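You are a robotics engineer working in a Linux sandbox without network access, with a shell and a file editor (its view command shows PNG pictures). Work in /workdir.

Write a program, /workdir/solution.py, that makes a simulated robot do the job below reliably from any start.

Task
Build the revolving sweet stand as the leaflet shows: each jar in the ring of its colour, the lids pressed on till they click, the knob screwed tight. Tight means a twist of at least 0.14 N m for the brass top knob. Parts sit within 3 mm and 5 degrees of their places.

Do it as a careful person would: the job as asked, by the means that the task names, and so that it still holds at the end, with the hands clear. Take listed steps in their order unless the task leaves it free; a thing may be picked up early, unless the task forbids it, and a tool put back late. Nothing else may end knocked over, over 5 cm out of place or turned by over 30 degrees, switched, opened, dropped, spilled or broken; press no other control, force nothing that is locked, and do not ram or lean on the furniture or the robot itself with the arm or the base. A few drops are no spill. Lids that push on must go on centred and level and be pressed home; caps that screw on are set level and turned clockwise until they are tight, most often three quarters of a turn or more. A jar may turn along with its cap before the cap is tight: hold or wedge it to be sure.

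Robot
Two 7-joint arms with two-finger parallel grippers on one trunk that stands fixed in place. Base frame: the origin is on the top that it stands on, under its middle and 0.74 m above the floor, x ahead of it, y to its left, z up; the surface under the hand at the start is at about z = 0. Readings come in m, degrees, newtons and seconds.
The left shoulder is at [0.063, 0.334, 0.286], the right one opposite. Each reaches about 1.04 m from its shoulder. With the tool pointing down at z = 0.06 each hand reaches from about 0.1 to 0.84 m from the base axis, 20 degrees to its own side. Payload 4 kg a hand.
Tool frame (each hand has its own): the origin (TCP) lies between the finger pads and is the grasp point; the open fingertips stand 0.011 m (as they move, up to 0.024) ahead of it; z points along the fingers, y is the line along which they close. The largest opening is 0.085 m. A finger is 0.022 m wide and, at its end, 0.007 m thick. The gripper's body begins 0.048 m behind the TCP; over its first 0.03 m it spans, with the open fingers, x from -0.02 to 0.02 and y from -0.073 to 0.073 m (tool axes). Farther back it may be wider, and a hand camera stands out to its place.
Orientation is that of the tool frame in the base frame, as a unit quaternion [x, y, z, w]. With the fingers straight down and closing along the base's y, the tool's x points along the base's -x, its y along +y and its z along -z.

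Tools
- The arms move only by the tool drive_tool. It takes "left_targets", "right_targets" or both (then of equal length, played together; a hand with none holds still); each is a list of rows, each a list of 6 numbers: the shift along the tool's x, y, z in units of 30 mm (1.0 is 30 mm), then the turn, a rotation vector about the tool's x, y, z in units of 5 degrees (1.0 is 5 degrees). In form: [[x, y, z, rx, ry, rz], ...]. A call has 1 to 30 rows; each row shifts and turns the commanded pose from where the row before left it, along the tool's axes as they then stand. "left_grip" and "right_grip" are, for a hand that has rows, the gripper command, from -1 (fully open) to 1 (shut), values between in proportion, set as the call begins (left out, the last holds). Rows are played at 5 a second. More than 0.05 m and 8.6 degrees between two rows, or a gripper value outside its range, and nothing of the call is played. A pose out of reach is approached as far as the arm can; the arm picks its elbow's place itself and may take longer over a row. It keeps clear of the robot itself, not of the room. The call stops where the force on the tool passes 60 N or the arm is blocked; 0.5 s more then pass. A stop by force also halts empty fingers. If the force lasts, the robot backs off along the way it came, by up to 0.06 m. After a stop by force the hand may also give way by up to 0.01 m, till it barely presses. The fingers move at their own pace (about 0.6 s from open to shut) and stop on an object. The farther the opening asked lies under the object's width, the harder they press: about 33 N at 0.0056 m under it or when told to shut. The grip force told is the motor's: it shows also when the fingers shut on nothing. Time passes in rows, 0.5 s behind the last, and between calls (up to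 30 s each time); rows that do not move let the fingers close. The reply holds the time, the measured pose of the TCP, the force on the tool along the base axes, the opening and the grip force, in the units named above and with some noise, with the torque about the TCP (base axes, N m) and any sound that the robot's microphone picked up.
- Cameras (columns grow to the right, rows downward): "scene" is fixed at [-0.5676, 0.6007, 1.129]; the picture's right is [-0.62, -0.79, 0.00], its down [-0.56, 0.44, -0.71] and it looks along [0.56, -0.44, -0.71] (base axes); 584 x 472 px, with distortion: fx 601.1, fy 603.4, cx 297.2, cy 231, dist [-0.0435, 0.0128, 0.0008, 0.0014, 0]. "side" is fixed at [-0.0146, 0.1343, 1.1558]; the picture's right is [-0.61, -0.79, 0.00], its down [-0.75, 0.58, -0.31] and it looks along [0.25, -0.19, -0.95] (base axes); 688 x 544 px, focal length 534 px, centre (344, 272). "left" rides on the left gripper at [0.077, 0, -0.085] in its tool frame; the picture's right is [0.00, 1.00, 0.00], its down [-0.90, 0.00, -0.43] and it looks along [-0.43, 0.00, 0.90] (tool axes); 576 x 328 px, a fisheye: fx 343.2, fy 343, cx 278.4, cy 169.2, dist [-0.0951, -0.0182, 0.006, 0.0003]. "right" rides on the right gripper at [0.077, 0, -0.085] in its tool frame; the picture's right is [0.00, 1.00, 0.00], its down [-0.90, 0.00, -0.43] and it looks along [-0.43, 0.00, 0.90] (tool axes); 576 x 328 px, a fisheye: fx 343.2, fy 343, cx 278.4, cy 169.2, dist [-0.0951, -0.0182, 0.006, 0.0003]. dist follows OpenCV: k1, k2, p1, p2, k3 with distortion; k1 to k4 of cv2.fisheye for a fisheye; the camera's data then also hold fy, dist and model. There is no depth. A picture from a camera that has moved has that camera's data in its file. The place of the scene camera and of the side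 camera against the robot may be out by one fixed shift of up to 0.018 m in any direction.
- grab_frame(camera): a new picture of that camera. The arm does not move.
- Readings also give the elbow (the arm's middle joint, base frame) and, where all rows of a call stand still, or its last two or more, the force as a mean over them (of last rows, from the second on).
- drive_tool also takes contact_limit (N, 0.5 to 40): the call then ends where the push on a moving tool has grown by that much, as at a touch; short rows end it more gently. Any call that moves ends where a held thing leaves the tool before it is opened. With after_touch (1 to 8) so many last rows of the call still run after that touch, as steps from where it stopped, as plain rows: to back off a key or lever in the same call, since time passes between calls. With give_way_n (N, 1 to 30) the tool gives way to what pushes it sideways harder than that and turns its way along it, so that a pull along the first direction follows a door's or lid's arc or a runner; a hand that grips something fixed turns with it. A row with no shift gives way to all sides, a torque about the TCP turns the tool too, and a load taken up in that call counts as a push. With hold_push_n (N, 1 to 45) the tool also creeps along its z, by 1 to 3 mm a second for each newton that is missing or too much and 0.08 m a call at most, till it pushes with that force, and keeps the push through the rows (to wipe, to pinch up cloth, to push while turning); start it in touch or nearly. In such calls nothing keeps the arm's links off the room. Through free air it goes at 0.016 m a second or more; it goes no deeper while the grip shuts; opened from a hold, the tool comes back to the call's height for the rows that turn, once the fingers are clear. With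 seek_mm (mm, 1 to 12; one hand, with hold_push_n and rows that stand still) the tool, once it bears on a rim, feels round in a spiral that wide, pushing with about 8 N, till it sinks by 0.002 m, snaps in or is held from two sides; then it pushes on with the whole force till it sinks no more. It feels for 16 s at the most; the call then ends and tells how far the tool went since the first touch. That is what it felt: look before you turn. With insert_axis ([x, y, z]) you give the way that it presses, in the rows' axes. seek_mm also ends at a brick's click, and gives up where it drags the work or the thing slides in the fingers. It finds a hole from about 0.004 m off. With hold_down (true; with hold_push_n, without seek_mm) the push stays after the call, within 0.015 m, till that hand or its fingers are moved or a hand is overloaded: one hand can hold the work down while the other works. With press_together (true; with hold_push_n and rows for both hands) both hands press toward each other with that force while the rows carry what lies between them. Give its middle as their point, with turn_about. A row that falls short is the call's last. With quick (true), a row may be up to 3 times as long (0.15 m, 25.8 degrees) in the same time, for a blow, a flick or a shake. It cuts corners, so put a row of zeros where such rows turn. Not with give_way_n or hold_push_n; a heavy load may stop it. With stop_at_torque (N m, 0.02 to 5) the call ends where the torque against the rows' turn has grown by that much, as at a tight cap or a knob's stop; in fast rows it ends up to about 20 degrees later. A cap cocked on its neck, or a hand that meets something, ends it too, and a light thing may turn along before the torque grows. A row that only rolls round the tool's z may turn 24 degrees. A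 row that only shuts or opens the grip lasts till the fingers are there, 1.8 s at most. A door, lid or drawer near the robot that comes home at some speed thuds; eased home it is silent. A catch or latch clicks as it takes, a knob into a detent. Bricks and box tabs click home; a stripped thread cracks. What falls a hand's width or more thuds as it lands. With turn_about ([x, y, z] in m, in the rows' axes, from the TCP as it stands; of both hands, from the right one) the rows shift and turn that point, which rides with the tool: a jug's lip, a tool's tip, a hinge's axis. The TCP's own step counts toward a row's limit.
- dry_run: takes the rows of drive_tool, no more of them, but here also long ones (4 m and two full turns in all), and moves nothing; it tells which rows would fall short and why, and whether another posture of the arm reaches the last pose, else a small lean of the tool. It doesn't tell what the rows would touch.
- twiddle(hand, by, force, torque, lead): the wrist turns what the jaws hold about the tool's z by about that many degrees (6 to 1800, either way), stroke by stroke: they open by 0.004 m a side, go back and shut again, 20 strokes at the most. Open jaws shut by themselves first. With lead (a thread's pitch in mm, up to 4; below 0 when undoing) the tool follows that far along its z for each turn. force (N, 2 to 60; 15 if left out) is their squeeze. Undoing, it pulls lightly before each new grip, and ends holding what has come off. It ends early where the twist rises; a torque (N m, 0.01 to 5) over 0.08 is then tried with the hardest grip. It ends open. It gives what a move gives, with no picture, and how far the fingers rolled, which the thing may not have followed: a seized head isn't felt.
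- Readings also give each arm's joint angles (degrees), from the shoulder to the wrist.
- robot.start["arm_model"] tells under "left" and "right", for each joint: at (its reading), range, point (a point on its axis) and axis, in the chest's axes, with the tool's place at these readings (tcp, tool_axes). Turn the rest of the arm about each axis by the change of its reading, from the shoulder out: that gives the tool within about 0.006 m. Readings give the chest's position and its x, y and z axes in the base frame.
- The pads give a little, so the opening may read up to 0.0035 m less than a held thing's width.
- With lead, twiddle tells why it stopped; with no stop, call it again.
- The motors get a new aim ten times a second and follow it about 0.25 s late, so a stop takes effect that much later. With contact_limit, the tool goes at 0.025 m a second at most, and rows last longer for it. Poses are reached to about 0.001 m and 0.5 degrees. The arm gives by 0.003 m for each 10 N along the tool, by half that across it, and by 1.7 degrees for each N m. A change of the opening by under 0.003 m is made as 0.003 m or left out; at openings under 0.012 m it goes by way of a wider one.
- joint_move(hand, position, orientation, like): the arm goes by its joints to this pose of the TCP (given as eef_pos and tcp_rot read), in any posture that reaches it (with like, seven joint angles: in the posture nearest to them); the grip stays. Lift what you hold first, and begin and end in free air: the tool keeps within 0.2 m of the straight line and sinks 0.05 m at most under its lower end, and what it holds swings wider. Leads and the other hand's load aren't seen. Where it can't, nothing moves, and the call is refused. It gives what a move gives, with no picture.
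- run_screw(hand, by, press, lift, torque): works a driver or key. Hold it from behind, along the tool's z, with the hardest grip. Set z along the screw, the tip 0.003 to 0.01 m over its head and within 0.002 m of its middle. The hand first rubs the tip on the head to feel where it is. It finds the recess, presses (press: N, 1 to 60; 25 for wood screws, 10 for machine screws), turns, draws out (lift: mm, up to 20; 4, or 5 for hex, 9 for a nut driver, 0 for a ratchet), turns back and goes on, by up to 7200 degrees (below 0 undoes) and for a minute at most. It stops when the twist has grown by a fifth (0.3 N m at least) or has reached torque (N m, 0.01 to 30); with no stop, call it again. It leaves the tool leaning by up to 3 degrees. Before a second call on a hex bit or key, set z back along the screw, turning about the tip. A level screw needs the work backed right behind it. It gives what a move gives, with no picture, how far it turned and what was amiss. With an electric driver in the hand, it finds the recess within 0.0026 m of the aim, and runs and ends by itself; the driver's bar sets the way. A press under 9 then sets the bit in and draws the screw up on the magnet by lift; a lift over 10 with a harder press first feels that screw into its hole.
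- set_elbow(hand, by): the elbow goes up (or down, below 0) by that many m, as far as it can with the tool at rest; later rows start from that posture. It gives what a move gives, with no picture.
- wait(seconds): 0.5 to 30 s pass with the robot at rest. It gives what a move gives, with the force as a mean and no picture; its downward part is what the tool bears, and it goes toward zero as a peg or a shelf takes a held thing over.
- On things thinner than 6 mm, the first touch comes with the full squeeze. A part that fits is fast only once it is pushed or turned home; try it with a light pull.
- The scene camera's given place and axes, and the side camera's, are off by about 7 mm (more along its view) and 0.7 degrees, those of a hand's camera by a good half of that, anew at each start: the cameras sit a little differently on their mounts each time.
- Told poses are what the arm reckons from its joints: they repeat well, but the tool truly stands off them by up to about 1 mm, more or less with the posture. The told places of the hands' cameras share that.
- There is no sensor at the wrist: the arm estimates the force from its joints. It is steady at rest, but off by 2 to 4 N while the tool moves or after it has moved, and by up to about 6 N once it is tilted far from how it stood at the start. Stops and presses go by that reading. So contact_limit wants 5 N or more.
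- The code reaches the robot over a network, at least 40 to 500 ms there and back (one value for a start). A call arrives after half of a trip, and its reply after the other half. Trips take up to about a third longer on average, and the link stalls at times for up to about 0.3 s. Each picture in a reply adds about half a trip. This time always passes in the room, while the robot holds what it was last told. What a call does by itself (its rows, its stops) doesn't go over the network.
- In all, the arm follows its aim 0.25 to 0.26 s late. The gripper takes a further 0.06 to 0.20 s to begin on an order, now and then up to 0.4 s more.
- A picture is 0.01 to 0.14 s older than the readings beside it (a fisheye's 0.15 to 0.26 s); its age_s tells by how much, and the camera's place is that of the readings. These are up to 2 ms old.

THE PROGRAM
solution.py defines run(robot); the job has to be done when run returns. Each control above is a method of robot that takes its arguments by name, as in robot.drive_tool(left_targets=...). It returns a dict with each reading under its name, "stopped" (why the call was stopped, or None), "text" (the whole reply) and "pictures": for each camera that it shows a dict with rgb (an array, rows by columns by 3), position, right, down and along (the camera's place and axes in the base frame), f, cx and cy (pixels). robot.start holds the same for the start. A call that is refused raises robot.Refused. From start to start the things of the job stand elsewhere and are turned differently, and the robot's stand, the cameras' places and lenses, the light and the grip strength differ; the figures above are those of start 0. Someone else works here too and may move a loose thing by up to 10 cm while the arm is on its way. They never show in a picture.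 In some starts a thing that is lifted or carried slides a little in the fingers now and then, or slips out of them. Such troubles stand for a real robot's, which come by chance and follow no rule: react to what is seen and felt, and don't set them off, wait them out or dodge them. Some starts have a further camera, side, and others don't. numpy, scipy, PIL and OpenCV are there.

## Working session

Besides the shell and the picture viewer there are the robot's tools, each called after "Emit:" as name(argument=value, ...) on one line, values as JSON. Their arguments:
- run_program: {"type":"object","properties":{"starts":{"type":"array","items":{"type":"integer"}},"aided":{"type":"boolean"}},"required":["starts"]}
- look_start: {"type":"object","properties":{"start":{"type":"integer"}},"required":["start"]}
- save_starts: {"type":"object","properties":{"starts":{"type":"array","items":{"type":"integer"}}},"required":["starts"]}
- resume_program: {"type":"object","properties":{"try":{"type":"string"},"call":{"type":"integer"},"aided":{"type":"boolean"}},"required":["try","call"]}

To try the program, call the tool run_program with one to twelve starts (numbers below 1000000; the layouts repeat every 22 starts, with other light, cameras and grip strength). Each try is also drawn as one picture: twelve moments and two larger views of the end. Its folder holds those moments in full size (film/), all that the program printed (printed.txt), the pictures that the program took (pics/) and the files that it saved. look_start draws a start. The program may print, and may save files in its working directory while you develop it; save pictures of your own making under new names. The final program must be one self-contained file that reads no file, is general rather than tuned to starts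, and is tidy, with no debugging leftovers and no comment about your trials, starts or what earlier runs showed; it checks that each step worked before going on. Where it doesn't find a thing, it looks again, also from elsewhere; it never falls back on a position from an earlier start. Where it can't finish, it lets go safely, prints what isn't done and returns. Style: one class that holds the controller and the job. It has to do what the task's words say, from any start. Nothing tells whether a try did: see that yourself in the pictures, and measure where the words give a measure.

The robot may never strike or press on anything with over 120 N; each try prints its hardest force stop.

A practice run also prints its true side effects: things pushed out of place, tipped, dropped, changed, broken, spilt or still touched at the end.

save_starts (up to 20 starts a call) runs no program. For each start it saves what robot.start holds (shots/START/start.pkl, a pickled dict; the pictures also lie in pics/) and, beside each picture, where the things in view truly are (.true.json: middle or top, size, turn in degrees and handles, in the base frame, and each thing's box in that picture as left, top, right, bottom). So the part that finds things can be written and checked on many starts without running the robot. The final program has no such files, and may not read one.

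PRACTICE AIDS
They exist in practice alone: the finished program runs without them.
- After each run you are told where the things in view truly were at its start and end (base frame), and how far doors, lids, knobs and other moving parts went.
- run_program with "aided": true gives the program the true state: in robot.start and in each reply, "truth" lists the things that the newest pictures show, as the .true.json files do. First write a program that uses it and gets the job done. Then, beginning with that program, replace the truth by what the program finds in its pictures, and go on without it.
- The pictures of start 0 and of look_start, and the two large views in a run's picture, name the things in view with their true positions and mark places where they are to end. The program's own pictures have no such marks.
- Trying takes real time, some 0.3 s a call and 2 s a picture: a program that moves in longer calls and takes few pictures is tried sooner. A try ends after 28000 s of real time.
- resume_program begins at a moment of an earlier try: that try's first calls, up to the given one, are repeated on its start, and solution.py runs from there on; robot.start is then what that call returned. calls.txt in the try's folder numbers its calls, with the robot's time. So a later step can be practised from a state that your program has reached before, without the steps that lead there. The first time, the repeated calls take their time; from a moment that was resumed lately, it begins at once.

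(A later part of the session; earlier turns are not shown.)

```bash
cd /workdir; cat src/m_class.py
```

```text
# ---------------------------------------------------------------- the controller and the job

class SweetStand:
    """Finds the parts with the hand cameras and builds the stand, one part at a time."""

    def __init__(self, robot):
        self.robot, self.state = robot, dict(robot.start)
        chest = np.array(robot.start["chest position"])
        self.arms = {hand: make_arm(robot.start["arm_model"][hand], chest) for hand in HANDS}
        self.aims = {hand: self.pose(hand) for hand in HANDS}
        self.told = {hand: told_mount(robot.start["pictures"][hand], *self.pose(hand)) for hand in HANDS}
        self.mounts, self.whites = dict(self.told), {}
        self.things, self.walls, self.stand_views, self.seen_at = [], [], [], []
        self.random, self.clicked = np.random.default_rng(0), False

    # ------------------------------------------------------------ what is known

    def every(self, kind, fitted=None):
        return [thing for thing in self.things if thing.kind == kind and fitted in (None, thing.fitted)]

    def the(self, kind):
        return next(iter(self.every(kind)), None)

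    def besides(self, *things):
        return [other for other in self.things if all(other is not thing for thing in things)]

    def loose(self):
        return [thing for thing in self.things if thing.kind in PARTS and not thing.fitted]

    def room(self, things, hand=None, parked=True):
        """The robot's trunk, the wall and these things; for a hand, also the other arm."""
        cylinders = TRUNK + [(*arm.shoulder[:2], 0.05, 0, 0.33) for arm in self.arms.values()]
        cylinders += [cylinder for thing in things for cylinder in cylinders_of(thing)]
        if hand:
            other = HANDS[hand == "left"]
            cylinders += arm_cylinders(self.arms[other], PARKED if parked else self.joints(other))
        return Record(cylinders=np.array(cylinders),
                      solids=self.walls + [faces_of(thing) for thing in things if thing.kind in CORNERS])

    def off_board(self, point):
        """How far a point lies outside the board's nearest side, and the angle at which that side faces."""
        if not (board := self.the("board")):
            return np.inf, 0.0
        distances = faces_of(board)[:4] @ np.append(point, 1)
        return distances.max(), board.yaw + distances.argmax() * np.pi / 2

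    def askew(self, thing):
        """Whether a thing may be leaning on the board's edge."""
        return thing.kind in ("knob", "lid") and thing.at[2] > 0 and self.off_board(thing.at)[0] > -0.003

    def goal(self, thing, colour=None):
        """Where a thing's underside belongs on the stand: on the spindle, or in the ring of this colour."""
        goal = at_height(self.the("foot").at, PARTS[thing.kind].seat)
        if colour:
            goal += RING_CIRCLE * level(self.the("turntable").yaw + COLOURS.index(colour) * np.pi / 2)
        return goal

    # ------------------------------------------------------------ moving

    def call(self, control, **arguments):
        reply = getattr(self.robot, control)(**arguments)
        self.state.update(reply)
        self.clicked |= any(sound in str(reply.get("heard")) for sound in ("snap", "click"))
        return reply

    def pose(self, hand):
        return np.array(self.state[hand + "_eef_pos"]), Rotation.from_quat(self.state[hand + "_tcp_rot"]).as_matrix()

    def joints(self, hand):
        return np.array(self.state[hand + "_joint angles"]) * DEG

    def play(self, hand, rows, **options):
        """Plays rows and keeps track of the commanded pose, which the readings follow only within a millimetre."""
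        tcp, tool = self.aims[hand]
        for row in rows:
            tcp, tool = tcp + tool @ row[:3] * 0.03, tool @ Rotation.from_rotvec(row[3:] * 5 * DEG).as_matrix()
        stopped = self.call("drive_tool", **{hand + "_targets": rows.tolist()}, **options)["stopped"]
        here, axes = self.pose(hand)
        share = 1 if stopped or "hold_push_n" in options or np.linalg.norm(here - tcp) > 0.003 else 0.35
        lag = Rotation.from_matrix(tool.T @ axes).as_rotvec()
        self.aims[hand] = tcp + share * (here - tcp), tool @ Rotation.from_rotvec(share * lag).as_matrix()
        return stopped

    def drive(self, hand, tcps, axes=None, speed=0.22, **options):
        """Moves the tool through poses, starting and ending gently. Gives the reason if the move was stopped."""
        tcp, tool = self.aims[hand]
        tcps = np.vstack([tcp, tcps])
        axes = np.broadcast_to(tool if axes is None else axes, (len(tcps) - 1, 3, 3))
        turns = Rotation.from_matrix(np.concatenate([tool[None], axes]))
        needs = np.maximum(np.linalg.norm(np.diff(tcps, axis=0), axis=1) / (0.2 * speed),
                           (turns[:-1].inv() * turns[1:]).magnitude() / (8 * DEG))
        marks = np.append(0, np.cumsum(needs + 1e-6))
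        pace = np.ones(int(marks[-1]) + 1 + (marks[-1] > 1))
        if len(pace) > 2:
            pace[[0, -1]] = 0.5
        times = np.minimum(np.append(0, np.cumsum(pace)) / pace.sum() * marks[-1], marks[-1])
        points = np.column_stack([np.interp(times, marks, column) for column in tcps.T])
        turns = Slerp(marks, turns)(times)
        rows = np.hstack([turns[:-1].inv().apply(np.diff(points, axis=0)) / 0.03,
                          (turns[:-1].inv() * turns[1:]).as_rotvec() / (5 * DEG)])
        for first in range(0, len(rows), 30):
            if stopped := self.play(hand, rows[first:first + 30], **options):
                return stopped
        return None

    def rise(self, hand, height):
        if self.aims[hand][0][2] < height - 0.002:
            self.drive(hand, at_height(self.aims[hand][0], height), speed=0.15)

    def grip(self, hand, opening):
        self.play(hand, np.zeros((1, 6)), **{hand + "_grip": float(np.clip(1 - 2 * opening / FULL_OPENING, -1, 1))})

    def push_down(self, hand, force, **options):
        down = self.aims[hand][1].T @ -UP
        return self.play(hand, np.zeros((4, 6)), hold_push_n=force, insert_axis=down.tolist(), **options)

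    def transit(self, hand, goal):
        """Takes an empty hand through free air to a posture. Tells whether it got there."""
        arm, refusals = self.arms[hand], 0
        for _ in range(5):
            ways = plan_transits(arm, self.joints(hand), goal, self.room(self.things, hand, parked=False), self.random)
            if not ways:
                return False
            way = ways[refusals % len(ways)]
            try:
                for joints in way[1:][np.abs(np.diff(way, axis=0)).max(1) > 0.5 * DEG]:
                    _, _, tcp, axes = forward(arm, joints)
                    self.call("joint_move", hand=hand, position=tcp.tolist(), like=(joints / DEG).tolist(),
                              orientation=Rotation.from_matrix(axes).as_quat().tolist())
                    self.aims[hand] = self.pose(hand)
                    if np.abs(self.joints(hand) - joints).max() > 15 * DEG:
                        break
                tcp, axes = self.pose(hand)
                if all(np.abs(now - wanted).max() < 0.03 for now, wanted in zip((tcp, axes), forward(arm, goal)[2:])):
                    return True
            except self.robot.Refused:
                refusals += 1
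        return False

    def park(self, hand):
        """Takes an arm out of the way, from higher up if it finds no way from where it is."""
        for _ in range(3):
            if np.abs(self.joints(hand) - PARKED).max() < 15 * DEG or self.transit(hand, PARKED):
                return
            self.rise(hand, self.aims[hand][0][2] + 0.06)
        raise RuntimeError(f"the {hand} arm finds no way back")

    def reach(self, hand, posture):
        self.park(HANDS[hand == "left"])
        return self.transit(hand, posture)

    # ------------------------------------------------------------ looking

    def look(self, hand):
        picture = self.call("grab_frame", camera=hand)["pictures"][hand]
        machine = TRUNK + [cylinder for side in HANDS
                           for cylinder in arm_cylinders(self.arms[side], self.joints(side), side != hand)]
        view = make_view(hand, picture, *self.pose(hand), self.state[hand + "_opening"], machine)
        aim(view, self.mounts[hand])
        if hand not in self.whites:
            self.whites[hand] = table_colour(view)
        develop(view, self.whites[hand])
        self.hide_leaflet([view])
        return view

    def hide_leaflet(self, views):
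        """Blanks out the leaflet, whose drawings look like the parts."""
        for view, leaflet in itertools.product(views, self.every("leaflet")):
            corners = leaflet.at + Rotation.from_rotvec(leaflet.yaw * UP).apply(CORNERS["leaflet"])
            grid = np.linspace(np.linspace(corners[0], corners[1], 6), np.linspace(corners[3], corners[2], 6), 5)
            for row, column in itertools.product(range(4), range(5)):
                paint(view, grid[row:row + 2, column:column + 2].reshape(-1, 3))

    def look_at(self, point, distance, earlier=()):
        """A view down on a point, from another side than the earlier views; none if no hand gets there."""
        choices = []
        for hand, arm in self.arms.items():
            for cost, joints, eye in viewpoints(arm, self.mounts[hand], point, distance, self.room(self.things, hand)):
                cost += 0.8 * np.abs(joints - self.joints(hand)).max()
                choices.append((cost + 4 * sum(np.linalg.norm(eye - view.eye) < 0.15 for view in earlier), hand, joints))
        for _, hand, joints in sorted(choices, key=lambda choice: choice[0])[:4]:
            if self.reach(hand, joints):
                return [self.look(hand)]
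        return []

    def locate(self, views, thing, bounds, least=1.0):
        """Puts a thing where the views best show it within bounds: on the table, on the board or on its peg."""
        others, board = self.besides(thing), self.the("board")
        room, levels = self.room(others), [(0.0, bounds)]
        if board and thing.kind in ("washer", "sign", "knob", "jar", "lid"):
            levels.append((BOARD_TOP, around(board.at, 0.125)))
        if thing.kind == "washer":
            levels.append((PEG_SEAT, around(board.at, 0.1) if board else bounds))
        found = []
        for height, (x_from, x_to, y_from, y_to) in levels:
            part = max(x_from, bounds[0]), min(x_to, bounds[1]), max(y_from, bounds[2]), min(y_to, bounds[3])
            if part[0] < part[1] and part[2] < part[3]:
                found += search(views, altered(thing, at=height * UP), others, room, part)
        best = max((place for place in found if self.supported(place)), key=merit, default=None)
        if not best or merit(best) < least:
            return False
        if thing is board and np.cos(best.yaw - thing.yaw) < 0:
            best.yaw += np.pi
        thing.at, thing.yaw = best.at, best.yaw
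        if self.askew(thing):
            thing.at[2] -= 0.002
        if thing.at[2] == PEG_SEAT and board and (thing.at - board.at) @ level(board.yaw) > 0:
            board.yaw += np.pi
        if not any(thing is other for other in self.things):
            self.things.append(thing)
        return True

    def supported(self, place):
        """Whether there is something under a thing at this place."""
        board = self.the("board")
        if place.at[2] == PEG_SEAT and board:
            pegs = board.at + np.outer([-PEG_ASIDE, PEG_ASIDE], level(board.yaw))
            return np.linalg.norm((pegs - place.at)[:, :2], axis=1).min() < 0.02
        return place.at[2] != BOARD_TOP or self.off_board(place.at)[0] < PARTS[place.kind].body[0][0] + 0.004

    def hunt(self, thing):
        """Looks for a thing: round its last place from two sides, then over the whole table."""
        lookouts = np.array(list(itertools.product(np.arange(0.04, 1, 0.21), np.arange(-0.56, 0.6, 0.28), [0.01])))
        lookouts = lookouts[gaps(lookouts, 0, self.room(self.every("leaflet"))) > 0.01]
        lookouts = lookouts[np.argsort(np.linalg.norm(lookouts - thing.at, axis=1))]
        known = any(thing is other for other in self.things)
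        views = []
        for point in [at_height(thing.at, 0.01)] * 2 * known + list(lookouts):
            views = views[-3:] + self.look_at(point, 0.4, views)
            if views and self.locate(views, thing, around(point, 0.22)):
                return
        raise RuntimeError(f"cannot find the {name_of(thing)}")

    def notice_moves(self, view, target):
        """Follows the things in a view that no longer are where they were."""
        for thing in self.every("board") + self.loose():
            if thing is not target and np.linalg.norm(view.eye - thing.at) < 0.4:
                seen = settle([view], thing, cores(self.besides(thing)), 0.006)
                if seen.share > 0.4 and seen.fit < 0.25:
                    self.locate([view], thing, around(thing.at, 0.12), least=1.25)

    def survey(self):
        """Looks over the table from high postures, sets the cameras right and finds everything on it."""
        body = np.vstack([link_balls(forward(self.arms[hand], self.joints(hand))[0]) for hand in HANDS]
                         + [placed(hand_balls(FULL_OPENING), *self.pose(hand)) for hand in HANDS])
        self.walls = [np.append(-way, max(least, (body @ way).max() + 0.08))[None]  # until the real wall is known
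                      for way, least in zip(level(np.array([0, 90, -90]) * DEG), (0.68, 0.44, 0.44))]
        for hand in HANDS:
            self.rise(hand, 0.34)
        self.walls.append(np.append(UP, -0.27)[None])
        views, careful = [], self.walls
        for swing_in in (0, 15, 30):
            self.walls = careful
            for hand in sorted(HANDS, key=lambda hand: abs(self.pose(hand)[0][1])):
                for posture in [*SURVEY[::1 if self.joints(hand)[6] > 0 else -1] + np.eye(7)[0] * swing_in * DEG, PARKED]:
                    if self.transit(hand, posture):
                        views.append(self.look(hand))
            self.walls, self.things = [], []
            if views and all(self.locate(views, unseen(kind), TABLE, 0.7) for kind in ("foot", "turntable")):
                for reach in (0.013, 0.003):
                    calibrate(views, self.mounts, self.told, self.things, reach)
                if self.locate(views, unseen("leaflet"), TABLE):
                    break
        else:
            self.walls = careful
            raise RuntimeError("cannot find the foot, the turntable and the leaflet")
        leaflet = self.the("leaflet")
        facing = level(np.round(leaflet.yaw / (np.pi / 2)) * np.pi / 2)
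        self.walls = [np.append(facing, 0.11 - leaflet.at @ facing)[None]]
        self.hide_leaflet(views)
        wanted = [unseen("sign"), *(unseen("jar", colour) for colour in COLOURS),
                  *map(unseen, ("washer", "knob", "lid", "lid", "lid", "lid"))]
        self.locate(views, unseen("board"), TABLE)
        missing = [thing for thing in wanted if not self.locate(views, thing, TABLE)]
        calibrate(views, self.mounts, self.told, self.every("foot") + self.every("turntable") + self.every("lid"), 0.003)
        for thing in missing:
            self.hunt(thing)

    def measure_stand(self, views):
        """Finds where the stand is and how it is turned, from these views and all since it was last touched."""
        if not views:
            return False
        self.stand_views = self.stand_views[-2:] + views
        foot, parts = self.the("foot"), [thing for thing in self.things if thing.fitted]
        base = next(iter(self.every("turntable", True)), foot)
        riders, turn = [part for part in parts if part.colour], 16 * DEG * (base is not foot)
        seen = settle(self.stand_views, base, cores(self.things), 0.004, turn, riders)
        if settle(views, seen, cores(self.things), 0.003).fit < 0.25:
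            others = self.besides(*parts)
            found = [place for place in search(views, base, others, self.room(others), around(base.at, 0.12))
                     if merit(place) > 1.05 and place.share > 0.3]
            if found:
                seen, self.stand_views = max(found, key=merit), views
        if seen.share < 0.35 or seen.fit < 0.3:
            return False
        base.yaw, foot.at = seen.yaw, at_height(seen.at, 0.0)
        for part in self.besides(foot, *self.loose()):
            if part.fitted:
                part.at = at_height(self.goal(part, part.colour), part.at[2])
        return True

    def inspect_stand(self):
        """Takes a fresh look at the stand, from further sides if need be."""
        self.stand_views = []
        for _ in range(4):
            if self.measure_stand(self.look_at(at_height(self.the("foot").at, 0.06), 0.33, self.stand_views)):
                return
        raise RuntimeError("cannot see the stand")
```

```bash
cd /workdir; cat src/n_job.py src/z_run.py
```

```text
    # ------------------------------------------------------------ taking and setting down

    def part(self, thing):
        """A thing's measures, with the pads kept off what it lies on."""
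        part = PARTS[thing.kind]
        return altered(part, depth=0.0012) if thing.kind == "washer" and thing.at[2] != PEG_SEAT else part

    def plans(self, thing, sources, goals, tilts, lifts, doubt=0.0, most=12):
        """Carries by either hand from one of the sources to one of the goals. The more doubt, the more chance decides."""
        part, plans = self.part(thing), []
        for hand, arm in self.arms.items():
            room = self.room(self.besides(thing), hand)
            starts = ends(arm, part, sources, tilts, room, True)
            starts.cost += doubt * self.random.uniform(size=len(starts.cost))
            if self.askew(thing) and len(sources) == 1:
                starts.cost += 4 * np.abs(np.sin(starts.heading - self.off_board(thing.at)[1]))
            if len(starts.cost):
                finishes = ends(arm, part, goals, np.unique(starts.tilt) / DEG, room, False)
                plans += [altered(plan, hand=hand, part=part, thing=thing, goals=goals)
                          for plan in plan_carries(arm, part, starts, finishes, lifts, room, most)]
        return sorted(plans, key=lambda plan: plan.cost)

    def free_spots(self, thing):
        """Places to set a thing down, well spread. They lie among the other things, and so on the table."""
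        others, radius = self.besides(thing), max(radius for radius, _, _ in PARTS[thing.kind].body)
        known = [other.at for other in others] + [arm.shoulder for arm in self.arms.values()] + self.seen_at
        spots = np.array(list(itertools.product(np.arange(0.1, 0.8, 0.02), np.arange(-0.6, 0.6, 0.02), [0.0])))
        spots = spots[Delaunay(np.array(known)[:, :2]).find_simplex(spots[:, :2]) >= 0]
        gap = np.minimum(gaps(spots + 0.005 * UP, radius, self.room(others), far=0.2),
                         np.linalg.norm(spots - self.the("foot").at, axis=1) - 0.12 - radius)
        cramped = sum(np.maximum(0.33 - np.linalg.norm((spots - arm.shoulder)[:, :2], axis=1), 0) for arm in self.arms.values())
        worth = np.where(gap > 0.015, np.minimum(gap, 0.05) - 0.3 * cramped - 0.03 * np.abs(spots[:, :2] - (0.35, 0)).sum(1), -np.inf)
        chosen = []
        while len(chosen) < 10 and np.isfinite(worth.max(initial=-np.inf)):
            chosen.append(spots[worth.argmax()])
            worth[np.linalg.norm(spots - chosen[-1], axis=1) < 0.09] = -np.inf
        return np.array(chosen).reshape(-1, 3)

    def plans_aside(self, thing, goals, doubt):
        """Carries to a free spot; with goals, to one from which there is a carry on to them, whose cost is added."""
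        part, spots = PARTS[thing.kind], self.free_spots(thing)
        onward = np.zeros(len(spots))
        if len(goals) and len(spots):
            onward += np.inf
            for plan in self.plans(thing, spots, goals, part.tilts[:3], part.lifts, most=40):
                onward[plan.source] = min(onward[plan.source], plan.cost)
        best = np.argsort(onward)[:min(np.isfinite(onward).sum(), 5)]
        if not len(best):
            return []
        tilts = sorted({*TILTS, *part.tilts})
        plans = self.plans(thing, thing.at[None], spots[best], tilts, (0.11, 0.215), doubt, most=24)
        return sorted((altered(plan, cost=plan.cost + onward[best[plan.spot]]) for plan in plans), key=lambda plan: plan.cost)

    def holds(self, plan):
        return abs(self.state[plan.hand + "_opening"] - plan.part.width + 0.001) < 0.0045

    def held_at(self, plan):
        return self.pose(plan.hand)[0] - plan.offset

    def adjusted(self, plan):
        """The plan for where its thing was just seen and for how the arm really stands; none if the way isn't free."""
        arm, room = self.arms[plan.hand], self.room(self.besides(plan.thing), plan.hand)
        tcp = plan.thing.at + grasp_offset(plan.part, plan.heading, plan.tilt)
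        if np.linalg.norm(tcp - plan.start) > 0.02 or grasp_gap(plan.part, tcp, plan.axes[0], room, True) < 0.001:
            return None
        joints = steady(arm, self.joints(plan.hand), line(self.pose(plan.hand)[0], tcp, 3))[-1]
        starts = Record(**{key: np.array([value]) for key, value in dict(
            spot=0, tilt=plan.tilt, heading=plan.heading, tcp=tcp, cost=0.0, joints=joints).items()})
        plans = plan_carries(arm, plan.part, starts, plan.finishes, plan.lifts, room, 6)
        return altered(plan, **vars(min(plans, key=lambda plan: plan.cost))) if plans else None

    def take(self, plan):
        """Looks closely at a plan's thing, grips it and carries it to over its goal. Gives the plan as it was done."""
        hand, thing, axes = plan.hand, plan.thing, plan.axes[0]
        above, look = approach(plan.start, axes)
        way_up = np.vstack([line(plan.start, look, 3), line(look, above, 4)])
        if not self.reach(hand, steady(self.arms[hand], plan.joints, way_up)[-1]):
            return None
        self.grip(hand, jaw_opening(plan.part, True))
        self.drive(hand, [above, look], axes, 0.15)
        view = self.look(hand)
        self.notice_moves(view, thing)
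        found = self.locate([view], thing, around(thing.at, 0.12), least=0.9)
        if found and self.part(thing).depth == plan.part.depth and (plan := self.adjusted(plan)):
            self.drive(hand, plan.start + 0.6 * (approach(plan.start, axes)[1] - plan.start), axes, 0.1)
            self.drive(hand, plan.start, axes, 0.03, contact_limit=12)
            if np.linalg.norm(self.pose(hand)[0] - plan.start) < 0.004:
                self.grip(hand, 0)
                if self.holds(plan):
                    return self.carry(plan)
                self.grip(hand, jaw_opening(plan.part, True))
        self.drive(hand, [look, above], axes, 0.12)
        if not found:
            self.hunt(thing)
        return None

    def carry(self, plan):
        hand, thing = plan.hand, plan.thing
        plan.origin, plan.offset = thing.at, grasp_offset(plan.part, plan.heading + plan.turn, plan.tilt)
        stopped = (self.drive(hand, plan.tcps[:5], plan.axes[:5], 0.12)
                   or self.drive(hand, plan.tcps[5:21], plan.axes[5:21]))
        thing.at = self.held_at(plan)
        if not stopped and self.holds(plan) and np.linalg.norm(self.pose(hand)[0] - plan.tcps[20]) < 0.01:
            thing.yaw += plan.turn
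            return plan
        self.put_back(plan)
        return None

    def put_back(self, plan):
        """Sets a held thing down where it came from. If it has left the fingers, finds it again."""
        hand, thing = plan.hand, plan.thing
        if self.holds(plan):
            step = np.linalg.norm(plan.tcps[:21] - self.pose(hand)[0], axis=1).argmin()
            if not self.drive(hand, plan.tcps[step::-1], plan.axes[step::-1], 0.15):
                self.drive(hand, plan.start - 0.002 * UP, plan.axes[0], 0.03, contact_limit=8)
        lost = not self.holds(plan)
        self.release(plan, at_height(self.held_at(plan), 0.0) if lost else plan.origin)
        if lost:
            self.hunt(thing)

    def release(self, plan, at):
        self.grip(plan.hand, jaw_opening(plan.part, False))
        self.rise(plan.hand, max(plan.tcps[20, 2], 0.24))
        plan.thing.at = at

    def lower(self, plan, goal, limit=8):
        """Lowers a held thing toward its goal until it bears on something. Gives how high over the goal that is."""
        stopped = self.drive(plan.hand, goal - 0.007 * UP + plan.offset, plan.axes[20], 0.03, contact_limit=limit)
        plan.thing.at = self.held_at(plan)
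        return plan.thing.at[2] - goal[2] if stopped else -np.inf

    def set_aside(self, plan):
        """Takes a thing to a free spot."""
        if plan := self.take(plan):
            spot = plan.goals[plan.spot]
            if not self.drive(plan.hand, spot + 0.03 * UP + plan.offset, plan.axes[20], 0.12):
                self.lower(plan, spot)
            if self.holds(plan):
                self.release(plan, spot)
            else:
                self.put_back(plan)

    def make_room(self, point, distance, keep):
        """Sets aside the nearest loose thing within a distance of a point, if there is one."""
        def apart(thing):
            return np.linalg.norm((thing.at - point)[:2]) - max(radius for radius, _, _ in PARTS[thing.kind].body)

        for thing in sorted(self.loose(), key=apart):
            if thing is not keep and apart(thing) < distance and (plans := self.plans_aside(thing, [], 1.0)):
                self.set_aside(plans[0])
                return True
        return False

    def fetch(self, thing, colours, doubt):
        """Takes a thing to over one of its goals, by way of a free spot where the direct way is poor."""
        part, failures = PARTS[thing.kind], 0
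        for _ in range(10):
            goals = np.array([self.goal(thing, colour) for colour in colours]) + 0.004 * UP * (thing.kind == "washer")
            direct = [] if self.askew(thing) else self.plans(thing, thing.at[None], goals, part.tilts, part.lifts, doubt)
            cost = direct[0].cost if direct else np.inf
            worthwhile = not direct or (cost > 6 + doubt and thing.kind not in ("washer", "turntable"))
            aside = self.plans_aside(thing, goals, doubt) if worthwhile else []
            if aside and aside[0].cost + 1 < cost:
                self.set_aside(aside[0])
            elif direct:
                if plan := self.take(direct[0]):
                    return plan
            elif not self.make_room(thing.at if failures % 2 == 0 else goals[0], 0.2, thing):
                break
            failures += 1
            doubt += 0.4
        raise RuntimeError(f"cannot take the {name_of(thing)} to the stand")

    # ------------------------------------------------------------ the job

    def seat(self, plan, goal):
        """Lowers a held thing onto its goal, feeling for the opening where it catches. Tells whether it got there."""
        hand, slack, threaded = plan.hand, plan.part.slack, goal[2] < 0.1 and plan.thing.kind != "jar"
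        if plan.thing.kind in ("jar", "lid"):
            self.drive(hand, [at_height(goal, plan.thing.at[2]) + plan.offset, goal + 0.03 * UP + plan.offset], plan.axes[20], 0.1)
        else:
            self.drive(hand, at_height(goal, plan.thing.at[2]) + plan.offset, plan.axes[20], 0.1)
        for _ in range(4 if threaded else 1):
            high = self.lower(plan, goal, 12 if threaded and plan.thing.at[2] < 0.16 else 8)
            if not self.holds(plan):
                return self.regrip(plan, goal)
            if high < slack:
                return high > -0.005
            found = "two sides" in str(self.push_down(hand, 10, seek_mm=5))
            plan.thing.at = self.held_at(plan)
            goal, high = at_height(plan.thing.at, goal[2]), plan.thing.at[2] - goal[2]
            if self.holds(plan) and high < (0.015 if found else slack):
                return True
            if plan.thing.at[2] > SPINDLE_TOP - 0.004:
                break
        return False

    def regrip(self, plan, goal):
        """Feels for a thing that has slid out of the fingers over its goal, and grips it there."""
        self.grip(plan.hand, jaw_opening(plan.part, False))
        self.drive(plan.hand, goal + plan.offset, plan.axes[20], 0.03, contact_limit=8)
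        self.grip(plan.hand, 0)
        plan.thing.at = self.held_at(plan)
        return self.holds(plan) and plan.thing.at[2] < goal[2] + plan.part.slack

    def press_home(self, plan):
        """Presses a lid until it clicks."""
        for force in (16, 28, 42):
            if not self.clicked and self.holds(plan):
                self.push_down(plan.hand, force)
        return self.clicked

    def screw_tight(self, plan):
        """Turns the knob clockwise until the twist has twice risen to the torque asked for."""
        hand, tight = plan.hand, 0
        for turn in range(12):
            torque = KNOB_TORQUE if turn < 9 else 0.7 * KNOB_TORQUE  # fingers that slip never feel the full torque
            reply = self.call("twiddle", hand=hand, by=45 if tight else 360, force=15, torque=torque, lead=KNOB_PITCH)
            self.aims[hand] = self.pose(hand)
            tight = tight + 1 if "torque asked" in str(reply["stopped"]) else 0
            if tight == 2:
                return True
        return False

    def fit(self, thing, colours=(None,)):
        """Puts a thing on the stand: on the spindle, or at the ring of one of these colours."""
        for attempt in range(4):
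            plan = self.fetch(thing, colours, attempt)
            colour, self.clicked = colours[plan.spot], False
            for _ in range(2):
                if not self.measure_stand([self.look(plan.hand)]):
                    self.measure_stand([self.look(HANDS[plan.hand == "left"])])
                goal = self.goal(thing, colour)
                if np.linalg.norm((goal - thing.at)[:2]) > 0.025:
                    break
                done, self.stand_views = self.seat(plan, goal), []
                if thing.kind == "lid":
                    done = abs(thing.at[2] - goal[2]) < 0.012 and self.press_home(plan)
                elif thing.kind == "knob" and done and not self.screw_tight(plan):
                    self.release(plan, goal)
                    raise RuntimeError("the knob does not get tight")
                if done:
                    self.release(plan, goal - (0.0075 * UP if thing.kind == "knob" else 0))
                    thing.fitted, thing.colour = True, colour
                    self.inspect_stand()
                    return
                if not self.holds(plan):
                    break
                self.rise(plan.hand, plan.tcps[20, 2])
                thing.at = self.held_at(plan)
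            self.put_back(plan)
            self.inspect_stand()
        raise RuntimeError(f"the {name_of(thing)} does not go on")

    def nearest_loose(self, kind):
        return min(self.every(kind, False), key=lambda thing: np.linalg.norm(thing.at - self.the("foot").at))

    def build(self):
        self.survey()
        self.seen_at = [thing.at for thing in self.things]
        self.fit(self.the("washer"))
        for _ in range(4):
            if not self.make_room(self.the("foot").at, 0.106, self.the("turntable")):
                break
        for kind in ("turntable", "sign", "knob"):
            self.fit(self.the(kind))
        for _ in COLOURS:
            jar = self.nearest_loose("jar")
            self.fit(jar, [jar.colour])
        for _ in COLOURS:
            closed = [lid.colour for lid in self.every("lid", True)]
            self.fit(self.nearest_loose("lid"), [colour for colour in COLOURS if colour not in closed])

    def work(self):
        """Builds the stand, takes the hands clear, and says what is left undone."""
        for step in (self.build, *(lambda hand=hand: self.park(hand) for hand in HANDS)):
            try:
                step()
            except (RuntimeError, self.robot.Refused) as trouble:
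                print("Stopped:", trouble)
        undone = [name_of(thing) for thing in self.loose()]
        print("Not done: " + (", ".join(undone) or "all parts") if undone or not self.things else "The stand is built.")


def run(robot):
    SweetStand(robot).work()
```

```bash
cd /workdir; for f in dev/devbase.py dev/mk.sh dev/build.sh dev/fake.py dev/lg.py dev/pv.py dev/truth.py dev/sv.py dev/events.py; do echo "=== $f"; cat $f; done
```

```text
=== dev/devbase.py


import pickle, time
np.set_printoptions(precision=4, suppress=True, linewidth=200)
class Dev(SweetStand):
    def note(self, *w): print(*w)
    def call(self, control, **a):
        t0, c0 = time.time(), self.state['clock']
        r = super().call(control, **a)
        r['real'] = time.time()-t0; r['sim'] = self.state['clock']-c0; r['t0'] = t0
        self.n = getattr(self, 'n', 0) + 1
        self.log.append((control, a, dict(self.state)|dict(r)))
        return r
    def show(self, h, tag):
        s = self.state
        print(self.n, tag, 't', s['clock'], 'tcp', s[h+'_eef_pos'], 'F', s[h+'_force'], 'M', s[h+'_wrist_torque'], 'op', s[h+'_opening'], s[h+'_finger_force'], 'stop', (s['stopped'] or '')[:70], [l for l in s['text'].split('\n') if not l.startswith(('left', 'right', 'chest', 'clock', 'stopped'))])
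    def truth(self, cams=('side',)):
        T = []
        for c in cams:
            r = self.call('grab_frame', camera=c)
            T += r.get('truth', [])
        return T
    def tr(self, name, cams=('side',)):
        T = [t for t in self.truth(cams) if any(n in t['name'] for n in name.split())]
        for t in T: print('   truth', t['name'], t['centre'], t['foot_top_z'], 'yaw', t['yaw'], 'tilt', t['tilt'])
        return T
    def load(self, T):
        seen = set()
        for t in T:
            n = t['name']; at = np.r_[t['centre'][:2], t['foot_top_z'][0]]; yaw = t['yaw']*DEG
            if (n, tuple(at)) in seen: continue
            seen.add((n, tuple(at)))
            if 'leaflet' in n: leaf = (np.r_[at[:2], 0], yaw-np.pi/2); continue
            if 'board' in n: continue
            k = n.split()[-1]; self.things.append(Record(kind=k, at=at, yaw=yaw, colour=n.split()[0], name=n))
            if k == 'washer':
                d = level(yaw+np.pi/2)
                self.fixtures += [(*(at+d*u)[:2], .04, 0, .01) for u in np.linspace(0, .15, 5)]+[(*(at+d*.15)[:2], .005, 0, .045)]
        n = level(np.round(leaf[1]/(np.pi/2))*np.pi/2)
        self.solids = [leaflet_faces(*leaf), np.array([[*n, -(leaf[0]@n)+.11]])]
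    def get(self, k): return [t for t in self.things if t.kind == k]
    def plan(self, t, goal, heights, tilts=None):
        part = PARTS[t.kind]; best = []
        for h in HANDS:
            rm = self.room(h, [t]); tl = tilts or part.tilts
            a = ends(self.arms[h], part, t.at[None], tl, rm, min(part.width+.022, .085), True, 2)
            b = ends(self.arms[h], part, goal[None], tl, rm, part.width+.01, False, 1)
            a.cost += .6*abs(a.tilt)
            for p in plan_carries(self.arms[h], part, a, b, heights, rm)[:1]:
                p.hand = h; best.append(p)
        return min(best, key=lambda p: p.cost)
    def fetch(self, t, goal, heights, tilts=None):
        p = self.plan(t, goal, heights, tilts); h = p.hand; arm = self.arms[h]; part = PARTS[t.kind]
        print('==', t.kind, h, 'tilt', round(p.tilt/DEG), 'head', round(p.heading/DEG), 'turn', round(p.turn/DEG), 'cost', round(float(p.cost), 2))
        axes = tool_axes(p.heading, p.tilt); above, look = approach(p.tcp, axes)
        path = np.concatenate([line(p.tcp, look, 3), line(look, above, 4)])
        route, _ = follow(arm, p.joints[None], path[None], np.broadcast_to(axes, (1, 7, 3, 3)))
        self.park(HANDS[h == 'left'])
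        self.transit(h, route[0, -1])
        self.grip(h, min(part.width+.022, .085))
        self.drive(h, [above, look], axes); print('  err', (self.pose(h)[0]-look)*1000, (self.joints(h)-route[0, 2])/DEG)
        self.call('grab_frame', camera=h)
        self.drive(h, p.tcp, axes, .06); print('  err', (self.pose(h)[0]-p.tcp)*1000)
        self.show(h, 'at')
        self.grip(h, 0); self.show(h, 'gripped')
        tcps, ax = carry_path(arm, p.tcp, p.end, np.array(p.height), np.array(p.heading), np.array(p.turn), np.array(p.tilt))
        self.drive(h, tcps[:5], ax[:5], .1); self.show(h, 'lifted')
        self.call('grab_frame', camera=h)
        self.drive(h, tcps[5:21], ax[5:21]); print('  err', (self.pose(h)[0]-tcps[20])*1000, (self.joints(h)-p.route[20])/DEG)
        self.show(h, 'hover')
        self.tr(t.kind+' foot', (h,))
        p.axes = ax[20]; p.hover = tcps[20]
        return p
    def lower(self, p, heights, **kw):
        h = p.hand
        for z in heights:
            s = self.drive(h, p.end+z*UP, p.axes, .03, **kw); self.show(h, 'down %.3f' % z)
            if s: return s
    def leave(self, p, t, goal):
        h = p.hand
        self.grip(h, PARTS[t.kind].width+.012); self.show(h, 'opened')
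        self.drive(h, at_height(self.pose(h)[0], max(.23, p.hover[2])), None, .1); self.show(h, 'left')
        t.at = goal
        self.tr(t.kind+' foot', (h, 'side'))
@@GO@@

def run(robot):
    d = Dev(robot); t0 = time.time(); d.log = [('start', {}, dict(robot.start))]
    try: d.go()
    finally:
        for c in sorted({l[0] for l in d.log[1:]}):
            L = [l[2] for l in d.log if l[0] == c]; print(c, len(L), 'real %.0f sim %.0f' % (sum(l['real'] for l in L), sum(l['sim'] for l in L)))
        print('real', time.time()-t0, 'from', time.strftime('%H:%M:%S', time.gmtime(t0))); pickle.dump(d.log, open('log.pkl', 'wb'))
=== dev/mk.sh
#!/bin/bash
# usage: mk.sh file-with-go-method
cd /workdir; python3 - "$1" <<'PY'
import sys
open('/tmp/dev_tail.py','w').write(open('dev/devbase.py').read().replace('@@GO@@',open(sys.argv[1]).read()))
PY
dev/build.sh /tmp/dev_tail.py
=== dev/build.sh
#!/bin/bash
# usage: build.sh [extra files appended]
cd /workdir; cat src/[a-y]_*.py "$@" > solution.py; python3 -c "import ast;ast.parse(open('solution.py').read())"
=== dev/fake.py
"""A purely kinematic stand-in robot, to shake out coding errors and time the planner."""
import sys,pickle,resource,copy;sys.path.insert(0,'/workdir');sys.path.insert(0,'/workdir/dev')
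import solution as S;from solution import *;from truth import truth
class Fake:
    class Refused(Exception):pass
    def __init__(s,n):
        s.start=pickle.load(open(f'/workdir/shots/{n}/start.pkl','rb'));s.T=truth(n);s.start['truth']=s.T;s.st=dict(s.start)
        s.arms={h:make_arm(s.start['arm_model'][h],np.array(s.start['chest position'])) for h in HANDS};s.q={h:np.array(s.st[h+'_joint angles'])*DEG for h in HANDS};s.hold={h:None for h in HANDS}
    def rep(s,dt):
        s.st['clock']+=dt
        for h in HANDS:
            _,_,t,a=forward(s.arms[h],s.q[h]);s.st.update({h+'_eef_pos':t.round(4).tolist(),h+'_tcp_rot':Rotation.from_matrix(a).as_quat().tolist(),h+'_joint angles':(s.q[h]/DEG).tolist()})
            if s.hold[h]: u,o=s.hold[h];u['centre']=(t+a@o).tolist()
        return dict(s.st,text='',pictures={},truth=copy.deepcopy(s.T))
    def joint_move(s,hand,position,orientation,like):
        dt=.8+abs(np.array(like)-s.q[hand]/DEG).max()/20;s.q[hand]=np.array(like)*DEG;return s.rep(dt)
    def twiddle(s,**k): return s.rep(10)
    def grab_frame(s,camera): return dict(stopped=None,text='',truth=copy.deepcopy(s.T),pictures={camera:s.start['pictures'][camera]})
    def drive_tool(s,**k):
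        h='left' if 'left_targets' in k else 'right';_,_,t,a=forward(s.arms[h],s.q[h]);P=[];A=[]
        rows=np.array(k[h+'_targets']);assert len(rows)<=30 and np.linalg.norm(rows[:,:3],axis=1).max()<5/3 and np.linalg.norm(rows[:,3:],axis=1).max()<1.72
        if h+'_grip' in k:
            o=.085*(1-k[h+'_grip'])/2;s.hold[h]=None
            if o<.005:
                u=min(s.T,key=lambda u:np.linalg.norm(u['centre']-t)+('foot' in u['name'] or 'board' in u['name']));o=PARTS[u['name'].split()[-1]].width;s.hold[h]=(u,a.T@(u['centre']-t))
            s.st[h+'_opening']=o
        for r in rows: t=t+a@r[:3]*.03;a=a@Rotation.from_rotvec(r[3:]*5*DEG).as_matrix();P+=[t]*2;A+=[a]*2
        s.q[h]=follow(s.arms[h],s.q[h][None],np.array(P)[None],np.array(A)[None])[0][0,-1]
        return s.rep(.6+.2*len(rows))
if __name__=='__main__':
    import os;os.chdir('/tmp');f=Fake(int(sys.argv[1]));S.run(f);print('clock',f.st['clock'],'MB',resource.getrusage(0).ru_maxrss/1e3)
=== dev/lg.py
import pickle,numpy as np,sys
sys.path.insert(0,'/workdir/dev')
def load(n,run='009'): return pickle.load(open(f'/workdir/runs/{run}_start{n}/log.pkl','rb'))
def pics(L,tag=None):
    out=[]
    for i,(c,a,s) in enumerate(L):
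        if c=='grab_frame' and (tag is None or s.get('tag','').startswith(tag)):
            out.append((i,a['camera'],s['pictures'][a['camera']],s))
    return out
=== dev/pv.py
import sys;sys.path.insert(0,'/workdir/dev')
from lg import *;from mont import mont
import glob,os
exec(''.join(open(f).read() for f in sorted(glob.glob('/workdir/src/[a-l]_*.py'))))
np.set_printoptions(precision=2,suppress=True,linewidth=200)
RUNS=(0,1,2,4,5,6,7,8,11,12,14,21)
def tpose(s,h): return np.array(s[h+'_eef_pos']),Rotation.from_quat(s[h+'_tcp_rot']).as_matrix()
NOM=(np.array([.077,0,-.085]),Rotation.from_euler('xyz',[-25.5,0,90],degrees=True).as_matrix())
def as_mount(e): return NOM[0]+NOM[1]@e[:3],NOM[1]@Rotation.from_rotvec(e[3:]).as_matrix()
def told_of(L): s=L[0][2];return {h:told_mount(s['pictures'][h],*tpose(s,h)) for h in HANDS}
def views_of(L,tag=None,mounts=None):
    out=[];W={};s0=L[0][2];mounts=mounts or told_of(L)
    arms={h:make_arm(s0['arm_model'][h],np.array(s0['chest position'])) for h in HANDS}
    for i,h,p,s in pics(L):
        if h not in HANDS: continue
        if h in W and tag and not s.get('tag','').startswith(tag): continue
        M=TRUNK+[c for g in HANDS for c in arm_cylinders(arms[g],np.array(s[g+'_joint angles'])*DEG,g!=h)]
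        v=make_view(h,p,*tpose(s,h),s[h+'_opening'],M);aim(v,mounts[h])
        if h not in W: W[h]=table_colour(v)
        if tag and not s.get('tag','').startswith(tag): continue
        develop(v,W[h]);v.s=s;v.i=i;v.tag=s.get('tag','');out.append(v)
    return out
def things_of(s):
    out=[]
    for t in s['truth']:
        k=t['name'].split()[-1];out.append(Record(kind=k,name=t['name'],colour=t['name'].split()[0] if k=='jar' else None,at=np.r_[t['centre'][:2],t['foot_top_z'][0]],yaw=t['yaw']*DEG+(np.pi/4 if k=='turntable' else -np.pi/2 if k=='leaflet' else 0),tilt=t['tilt'],size=t['size'],centre=np.array(t['centre'])))
    return out
def tintpic(v):
    C=dict(red=(255,0,0),green=(0,255,0),yellow=(255,255,0),brown=(90,0,160),wood=(160,90,0),pale=(150,150,150))
    return np.clip(sum(v.tints[k][...,None]*np.array(c) for k,c in C.items())*(.3+.7*v.clear[...,None])+(1-v.clear[...,None])*[0,0,90],0,255).astype(np.uint8)
def tmount(n): return {h:as_mount(e) for h,e in pickle.load(open(f'/workdir/dev/mount{n}.pkl','rb')).items()}
=== dev/truth.py
import json,glob
def truth(s):
    T={}
    for f in sorted(glob.glob(f'/workdir/shots/{s}/pics/*.true.json')):
        for t in json.load(open(f))['things']:
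            T.setdefault((t['name'],tuple(t['centre'])),t)
    return list(T.values())
=== dev/sv.py
from pv import *
import time
OUT=[];B=(-.12,1.05,-.72,.72)
def like(k,c=None,z=0): return Record(kind=k,colour=c,at=np.array([.3,0,z]),yaw=0.)
for a in sys.argv[1:]:
    run,n=a.split(':') if ':' in a else ('009',a);n=int(n)
    L=load(n,run);told=told_of(L);M=dict(told);V=views_of(L,'survey' if run!='008' else None);T=things_of(L[0][2])+things_of(V[-1].s);t0=time.time();K=[]
    T+=[Record(kind='board',colour=None,at=(t.at+.075*level(t.yaw+np.pi/2))*[1,1,0],yaw=t.yaw+np.pi/2) for t in T if t.kind=='washer'];T=[t for t in T if not(t.kind=='board' and hasattr(t,'name'))];OUT.clear()
    def rep(F,k,c=None,take=1):
        o=f'  {c or "":6}{k:9}'
        for f in F[:take+1]:
            t=min([t for t in T if t.kind==k and t.colour==c],key=lambda t:np.linalg.norm(t.at-f.at));e=np.linalg.norm((t.at-f.at)[:2])*1e3
            o+=f' | s{f.score:.2f} f{f.fit:.2f} e{e:.1f}'+(f' y{wrap(f.yaw-t.yaw)/DEG:.0f}' if k in('turntable','board','leaflet') else '')
        OUT.append((c or '',k,[(f.score,f.fit,np.linalg.norm((min([t for t in T if t.kind==k and t.colour==c],key=lambda t:np.linalg.norm(t.at-f.at)).at-f.at)[:2])*1e3) for f in F],take))
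        if os.environ.get('V'):print(o)
        K.extend(F[:take])
    print(a)
    for k in('foot','turntable'): rep(search(V,like(k),K,B),k)
    calibrate(V,M,told,K,.013);calibrate(V,M,told,K,.003)
    rep(search(V,like('leaflet'),K,B),'leaflet')
    lf=K[-1]
    for v in V: paint(v,lf.at+Rotation.from_rotvec(lf.yaw*UP).apply(CORNERS['leaflet']))
    rep(search(V,like('board'),K,B),'board')
    rep(search(V,like('sign'),K,B),'sign')
    for c in COLOURS: rep(search(V,like('jar',c),K,B),'jar',c)
    rep(search(V,like('washer',z=.018),K,B),'washer')
    rep(search(V,like('knob'),K,B),'knob')
    rep(search(V,like('lid'),K,B,10),'lid',take=4)
    for c,k,F,take in OUT:
        g=F[:take];b=[f for f in F[take:] if f[2]>50]
        print(' ',c[:1]+k[:4],'MISS' if len(g)<take else '%.2f/%.2f/%.0f'%(min(f[0] for f in g),min(f[1] for f in g),max(f[2] for f in g)),'(%.2f/%.2f)'%b[0][:2] if b else '',end='')
    print()
    for k in (1,):
        if k: calibrate(V,M,told,[t for t in K if t.kind in('foot','turntable','lid')],.003)
        if run=='009':
            R=tmount(n);print('  cal',*[np.r_[(M[h][0]-R[h][0])*1e3,Rotation.from_matrix(R[h][1].T@M[h][1]).as_rotvec()/DEG].round(1) for h in HANDS],round(time.time()-t0))
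    pickle.dump(M,open(f'/workdir/dev/cal{n}.pkl','wb'))
=== dev/events.py
"""Lists from truth logs: things that jump while no hand is near, and slips in the hand."""
import sys,pickle,numpy as np
from scipy.spatial.transform import Rotation as R
np.set_printoptions(precision=3,suppress=True,linewidth=200)
for f in sys.argv[1:]:
    L=pickle.load(open(f+'/log.pkl','rb'));print('--',f,'grip',max(l[2]['left_finger_force'] for l in L),max(l[2]['right_finger_force'] for l in L))
    for i in range(1,len(L)):
        a,b=L[i-1][2],L[i][2]
        for t in b.get('truth',[]):
            c=[u for u in a.get('truth',[]) if u['name']==t['name']]
            if not c or len(c)!=sum(u['name']==t['name'] for u in b['truth']): continue
            u=min(c,key=lambda u:np.linalg.norm(np.subtract(u['centre'],t['centre'])));d=np.subtract(t['centre'],u['centre'])
            near=[h for h in('left','right') if np.linalg.norm(np.subtract(a[h+'_eef_pos'],u['centre']))<.045]
            if not near and np.linalg.norm(d)>.008 and u['foot_top_z'][0]<.025 and 'lid' not in t['name'] or not near and 'lid' in t['name'] and .008<np.linalg.norm(d) and u['foot_top_z'][0]<.01 and t['foot_top_z'][0]<.01:
                print(i,L[i][0],'t',b['clock'],'JUMP',t['name'],u['centre'],'->',t['centre'],t['tilt'],'dyaw',t['yaw']-u['yaw'],'hand dist',[round(float(np.linalg.norm(np.subtract(b[h+'_eef_pos'],u['centre']))),2) for h in('left','right')])
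            for h in near:
                if a[h+'_finger_force']>10 and L[i][0]=='drive_tool' and not any(k in L[i][1] for k in('hold_push_n','contact_limit',h+'_grip')):
                    o=[R.from_quat(s[h+'_tcp_rot']).inv().apply(np.subtract(v['centre'],s[h+'_eef_pos'])) for s,v in((a,u),(b,t))]
                    if np.linalg.norm(o[1]-o[0])>.0025 or abs(t['tilt']-u['tilt'])>3: print(i,'t',b['clock'],'SLIP',t['name'],(o[1]-o[0])*1000,u['centre'],t['centre'],'tilt',u['tilt'],t['tilt'],'tcp z',b[h+'_eef_pos'][2],b['stopped'],b[h+'_opening'],[l for l in b['text'].split('\n') if 'heard' in l])
```

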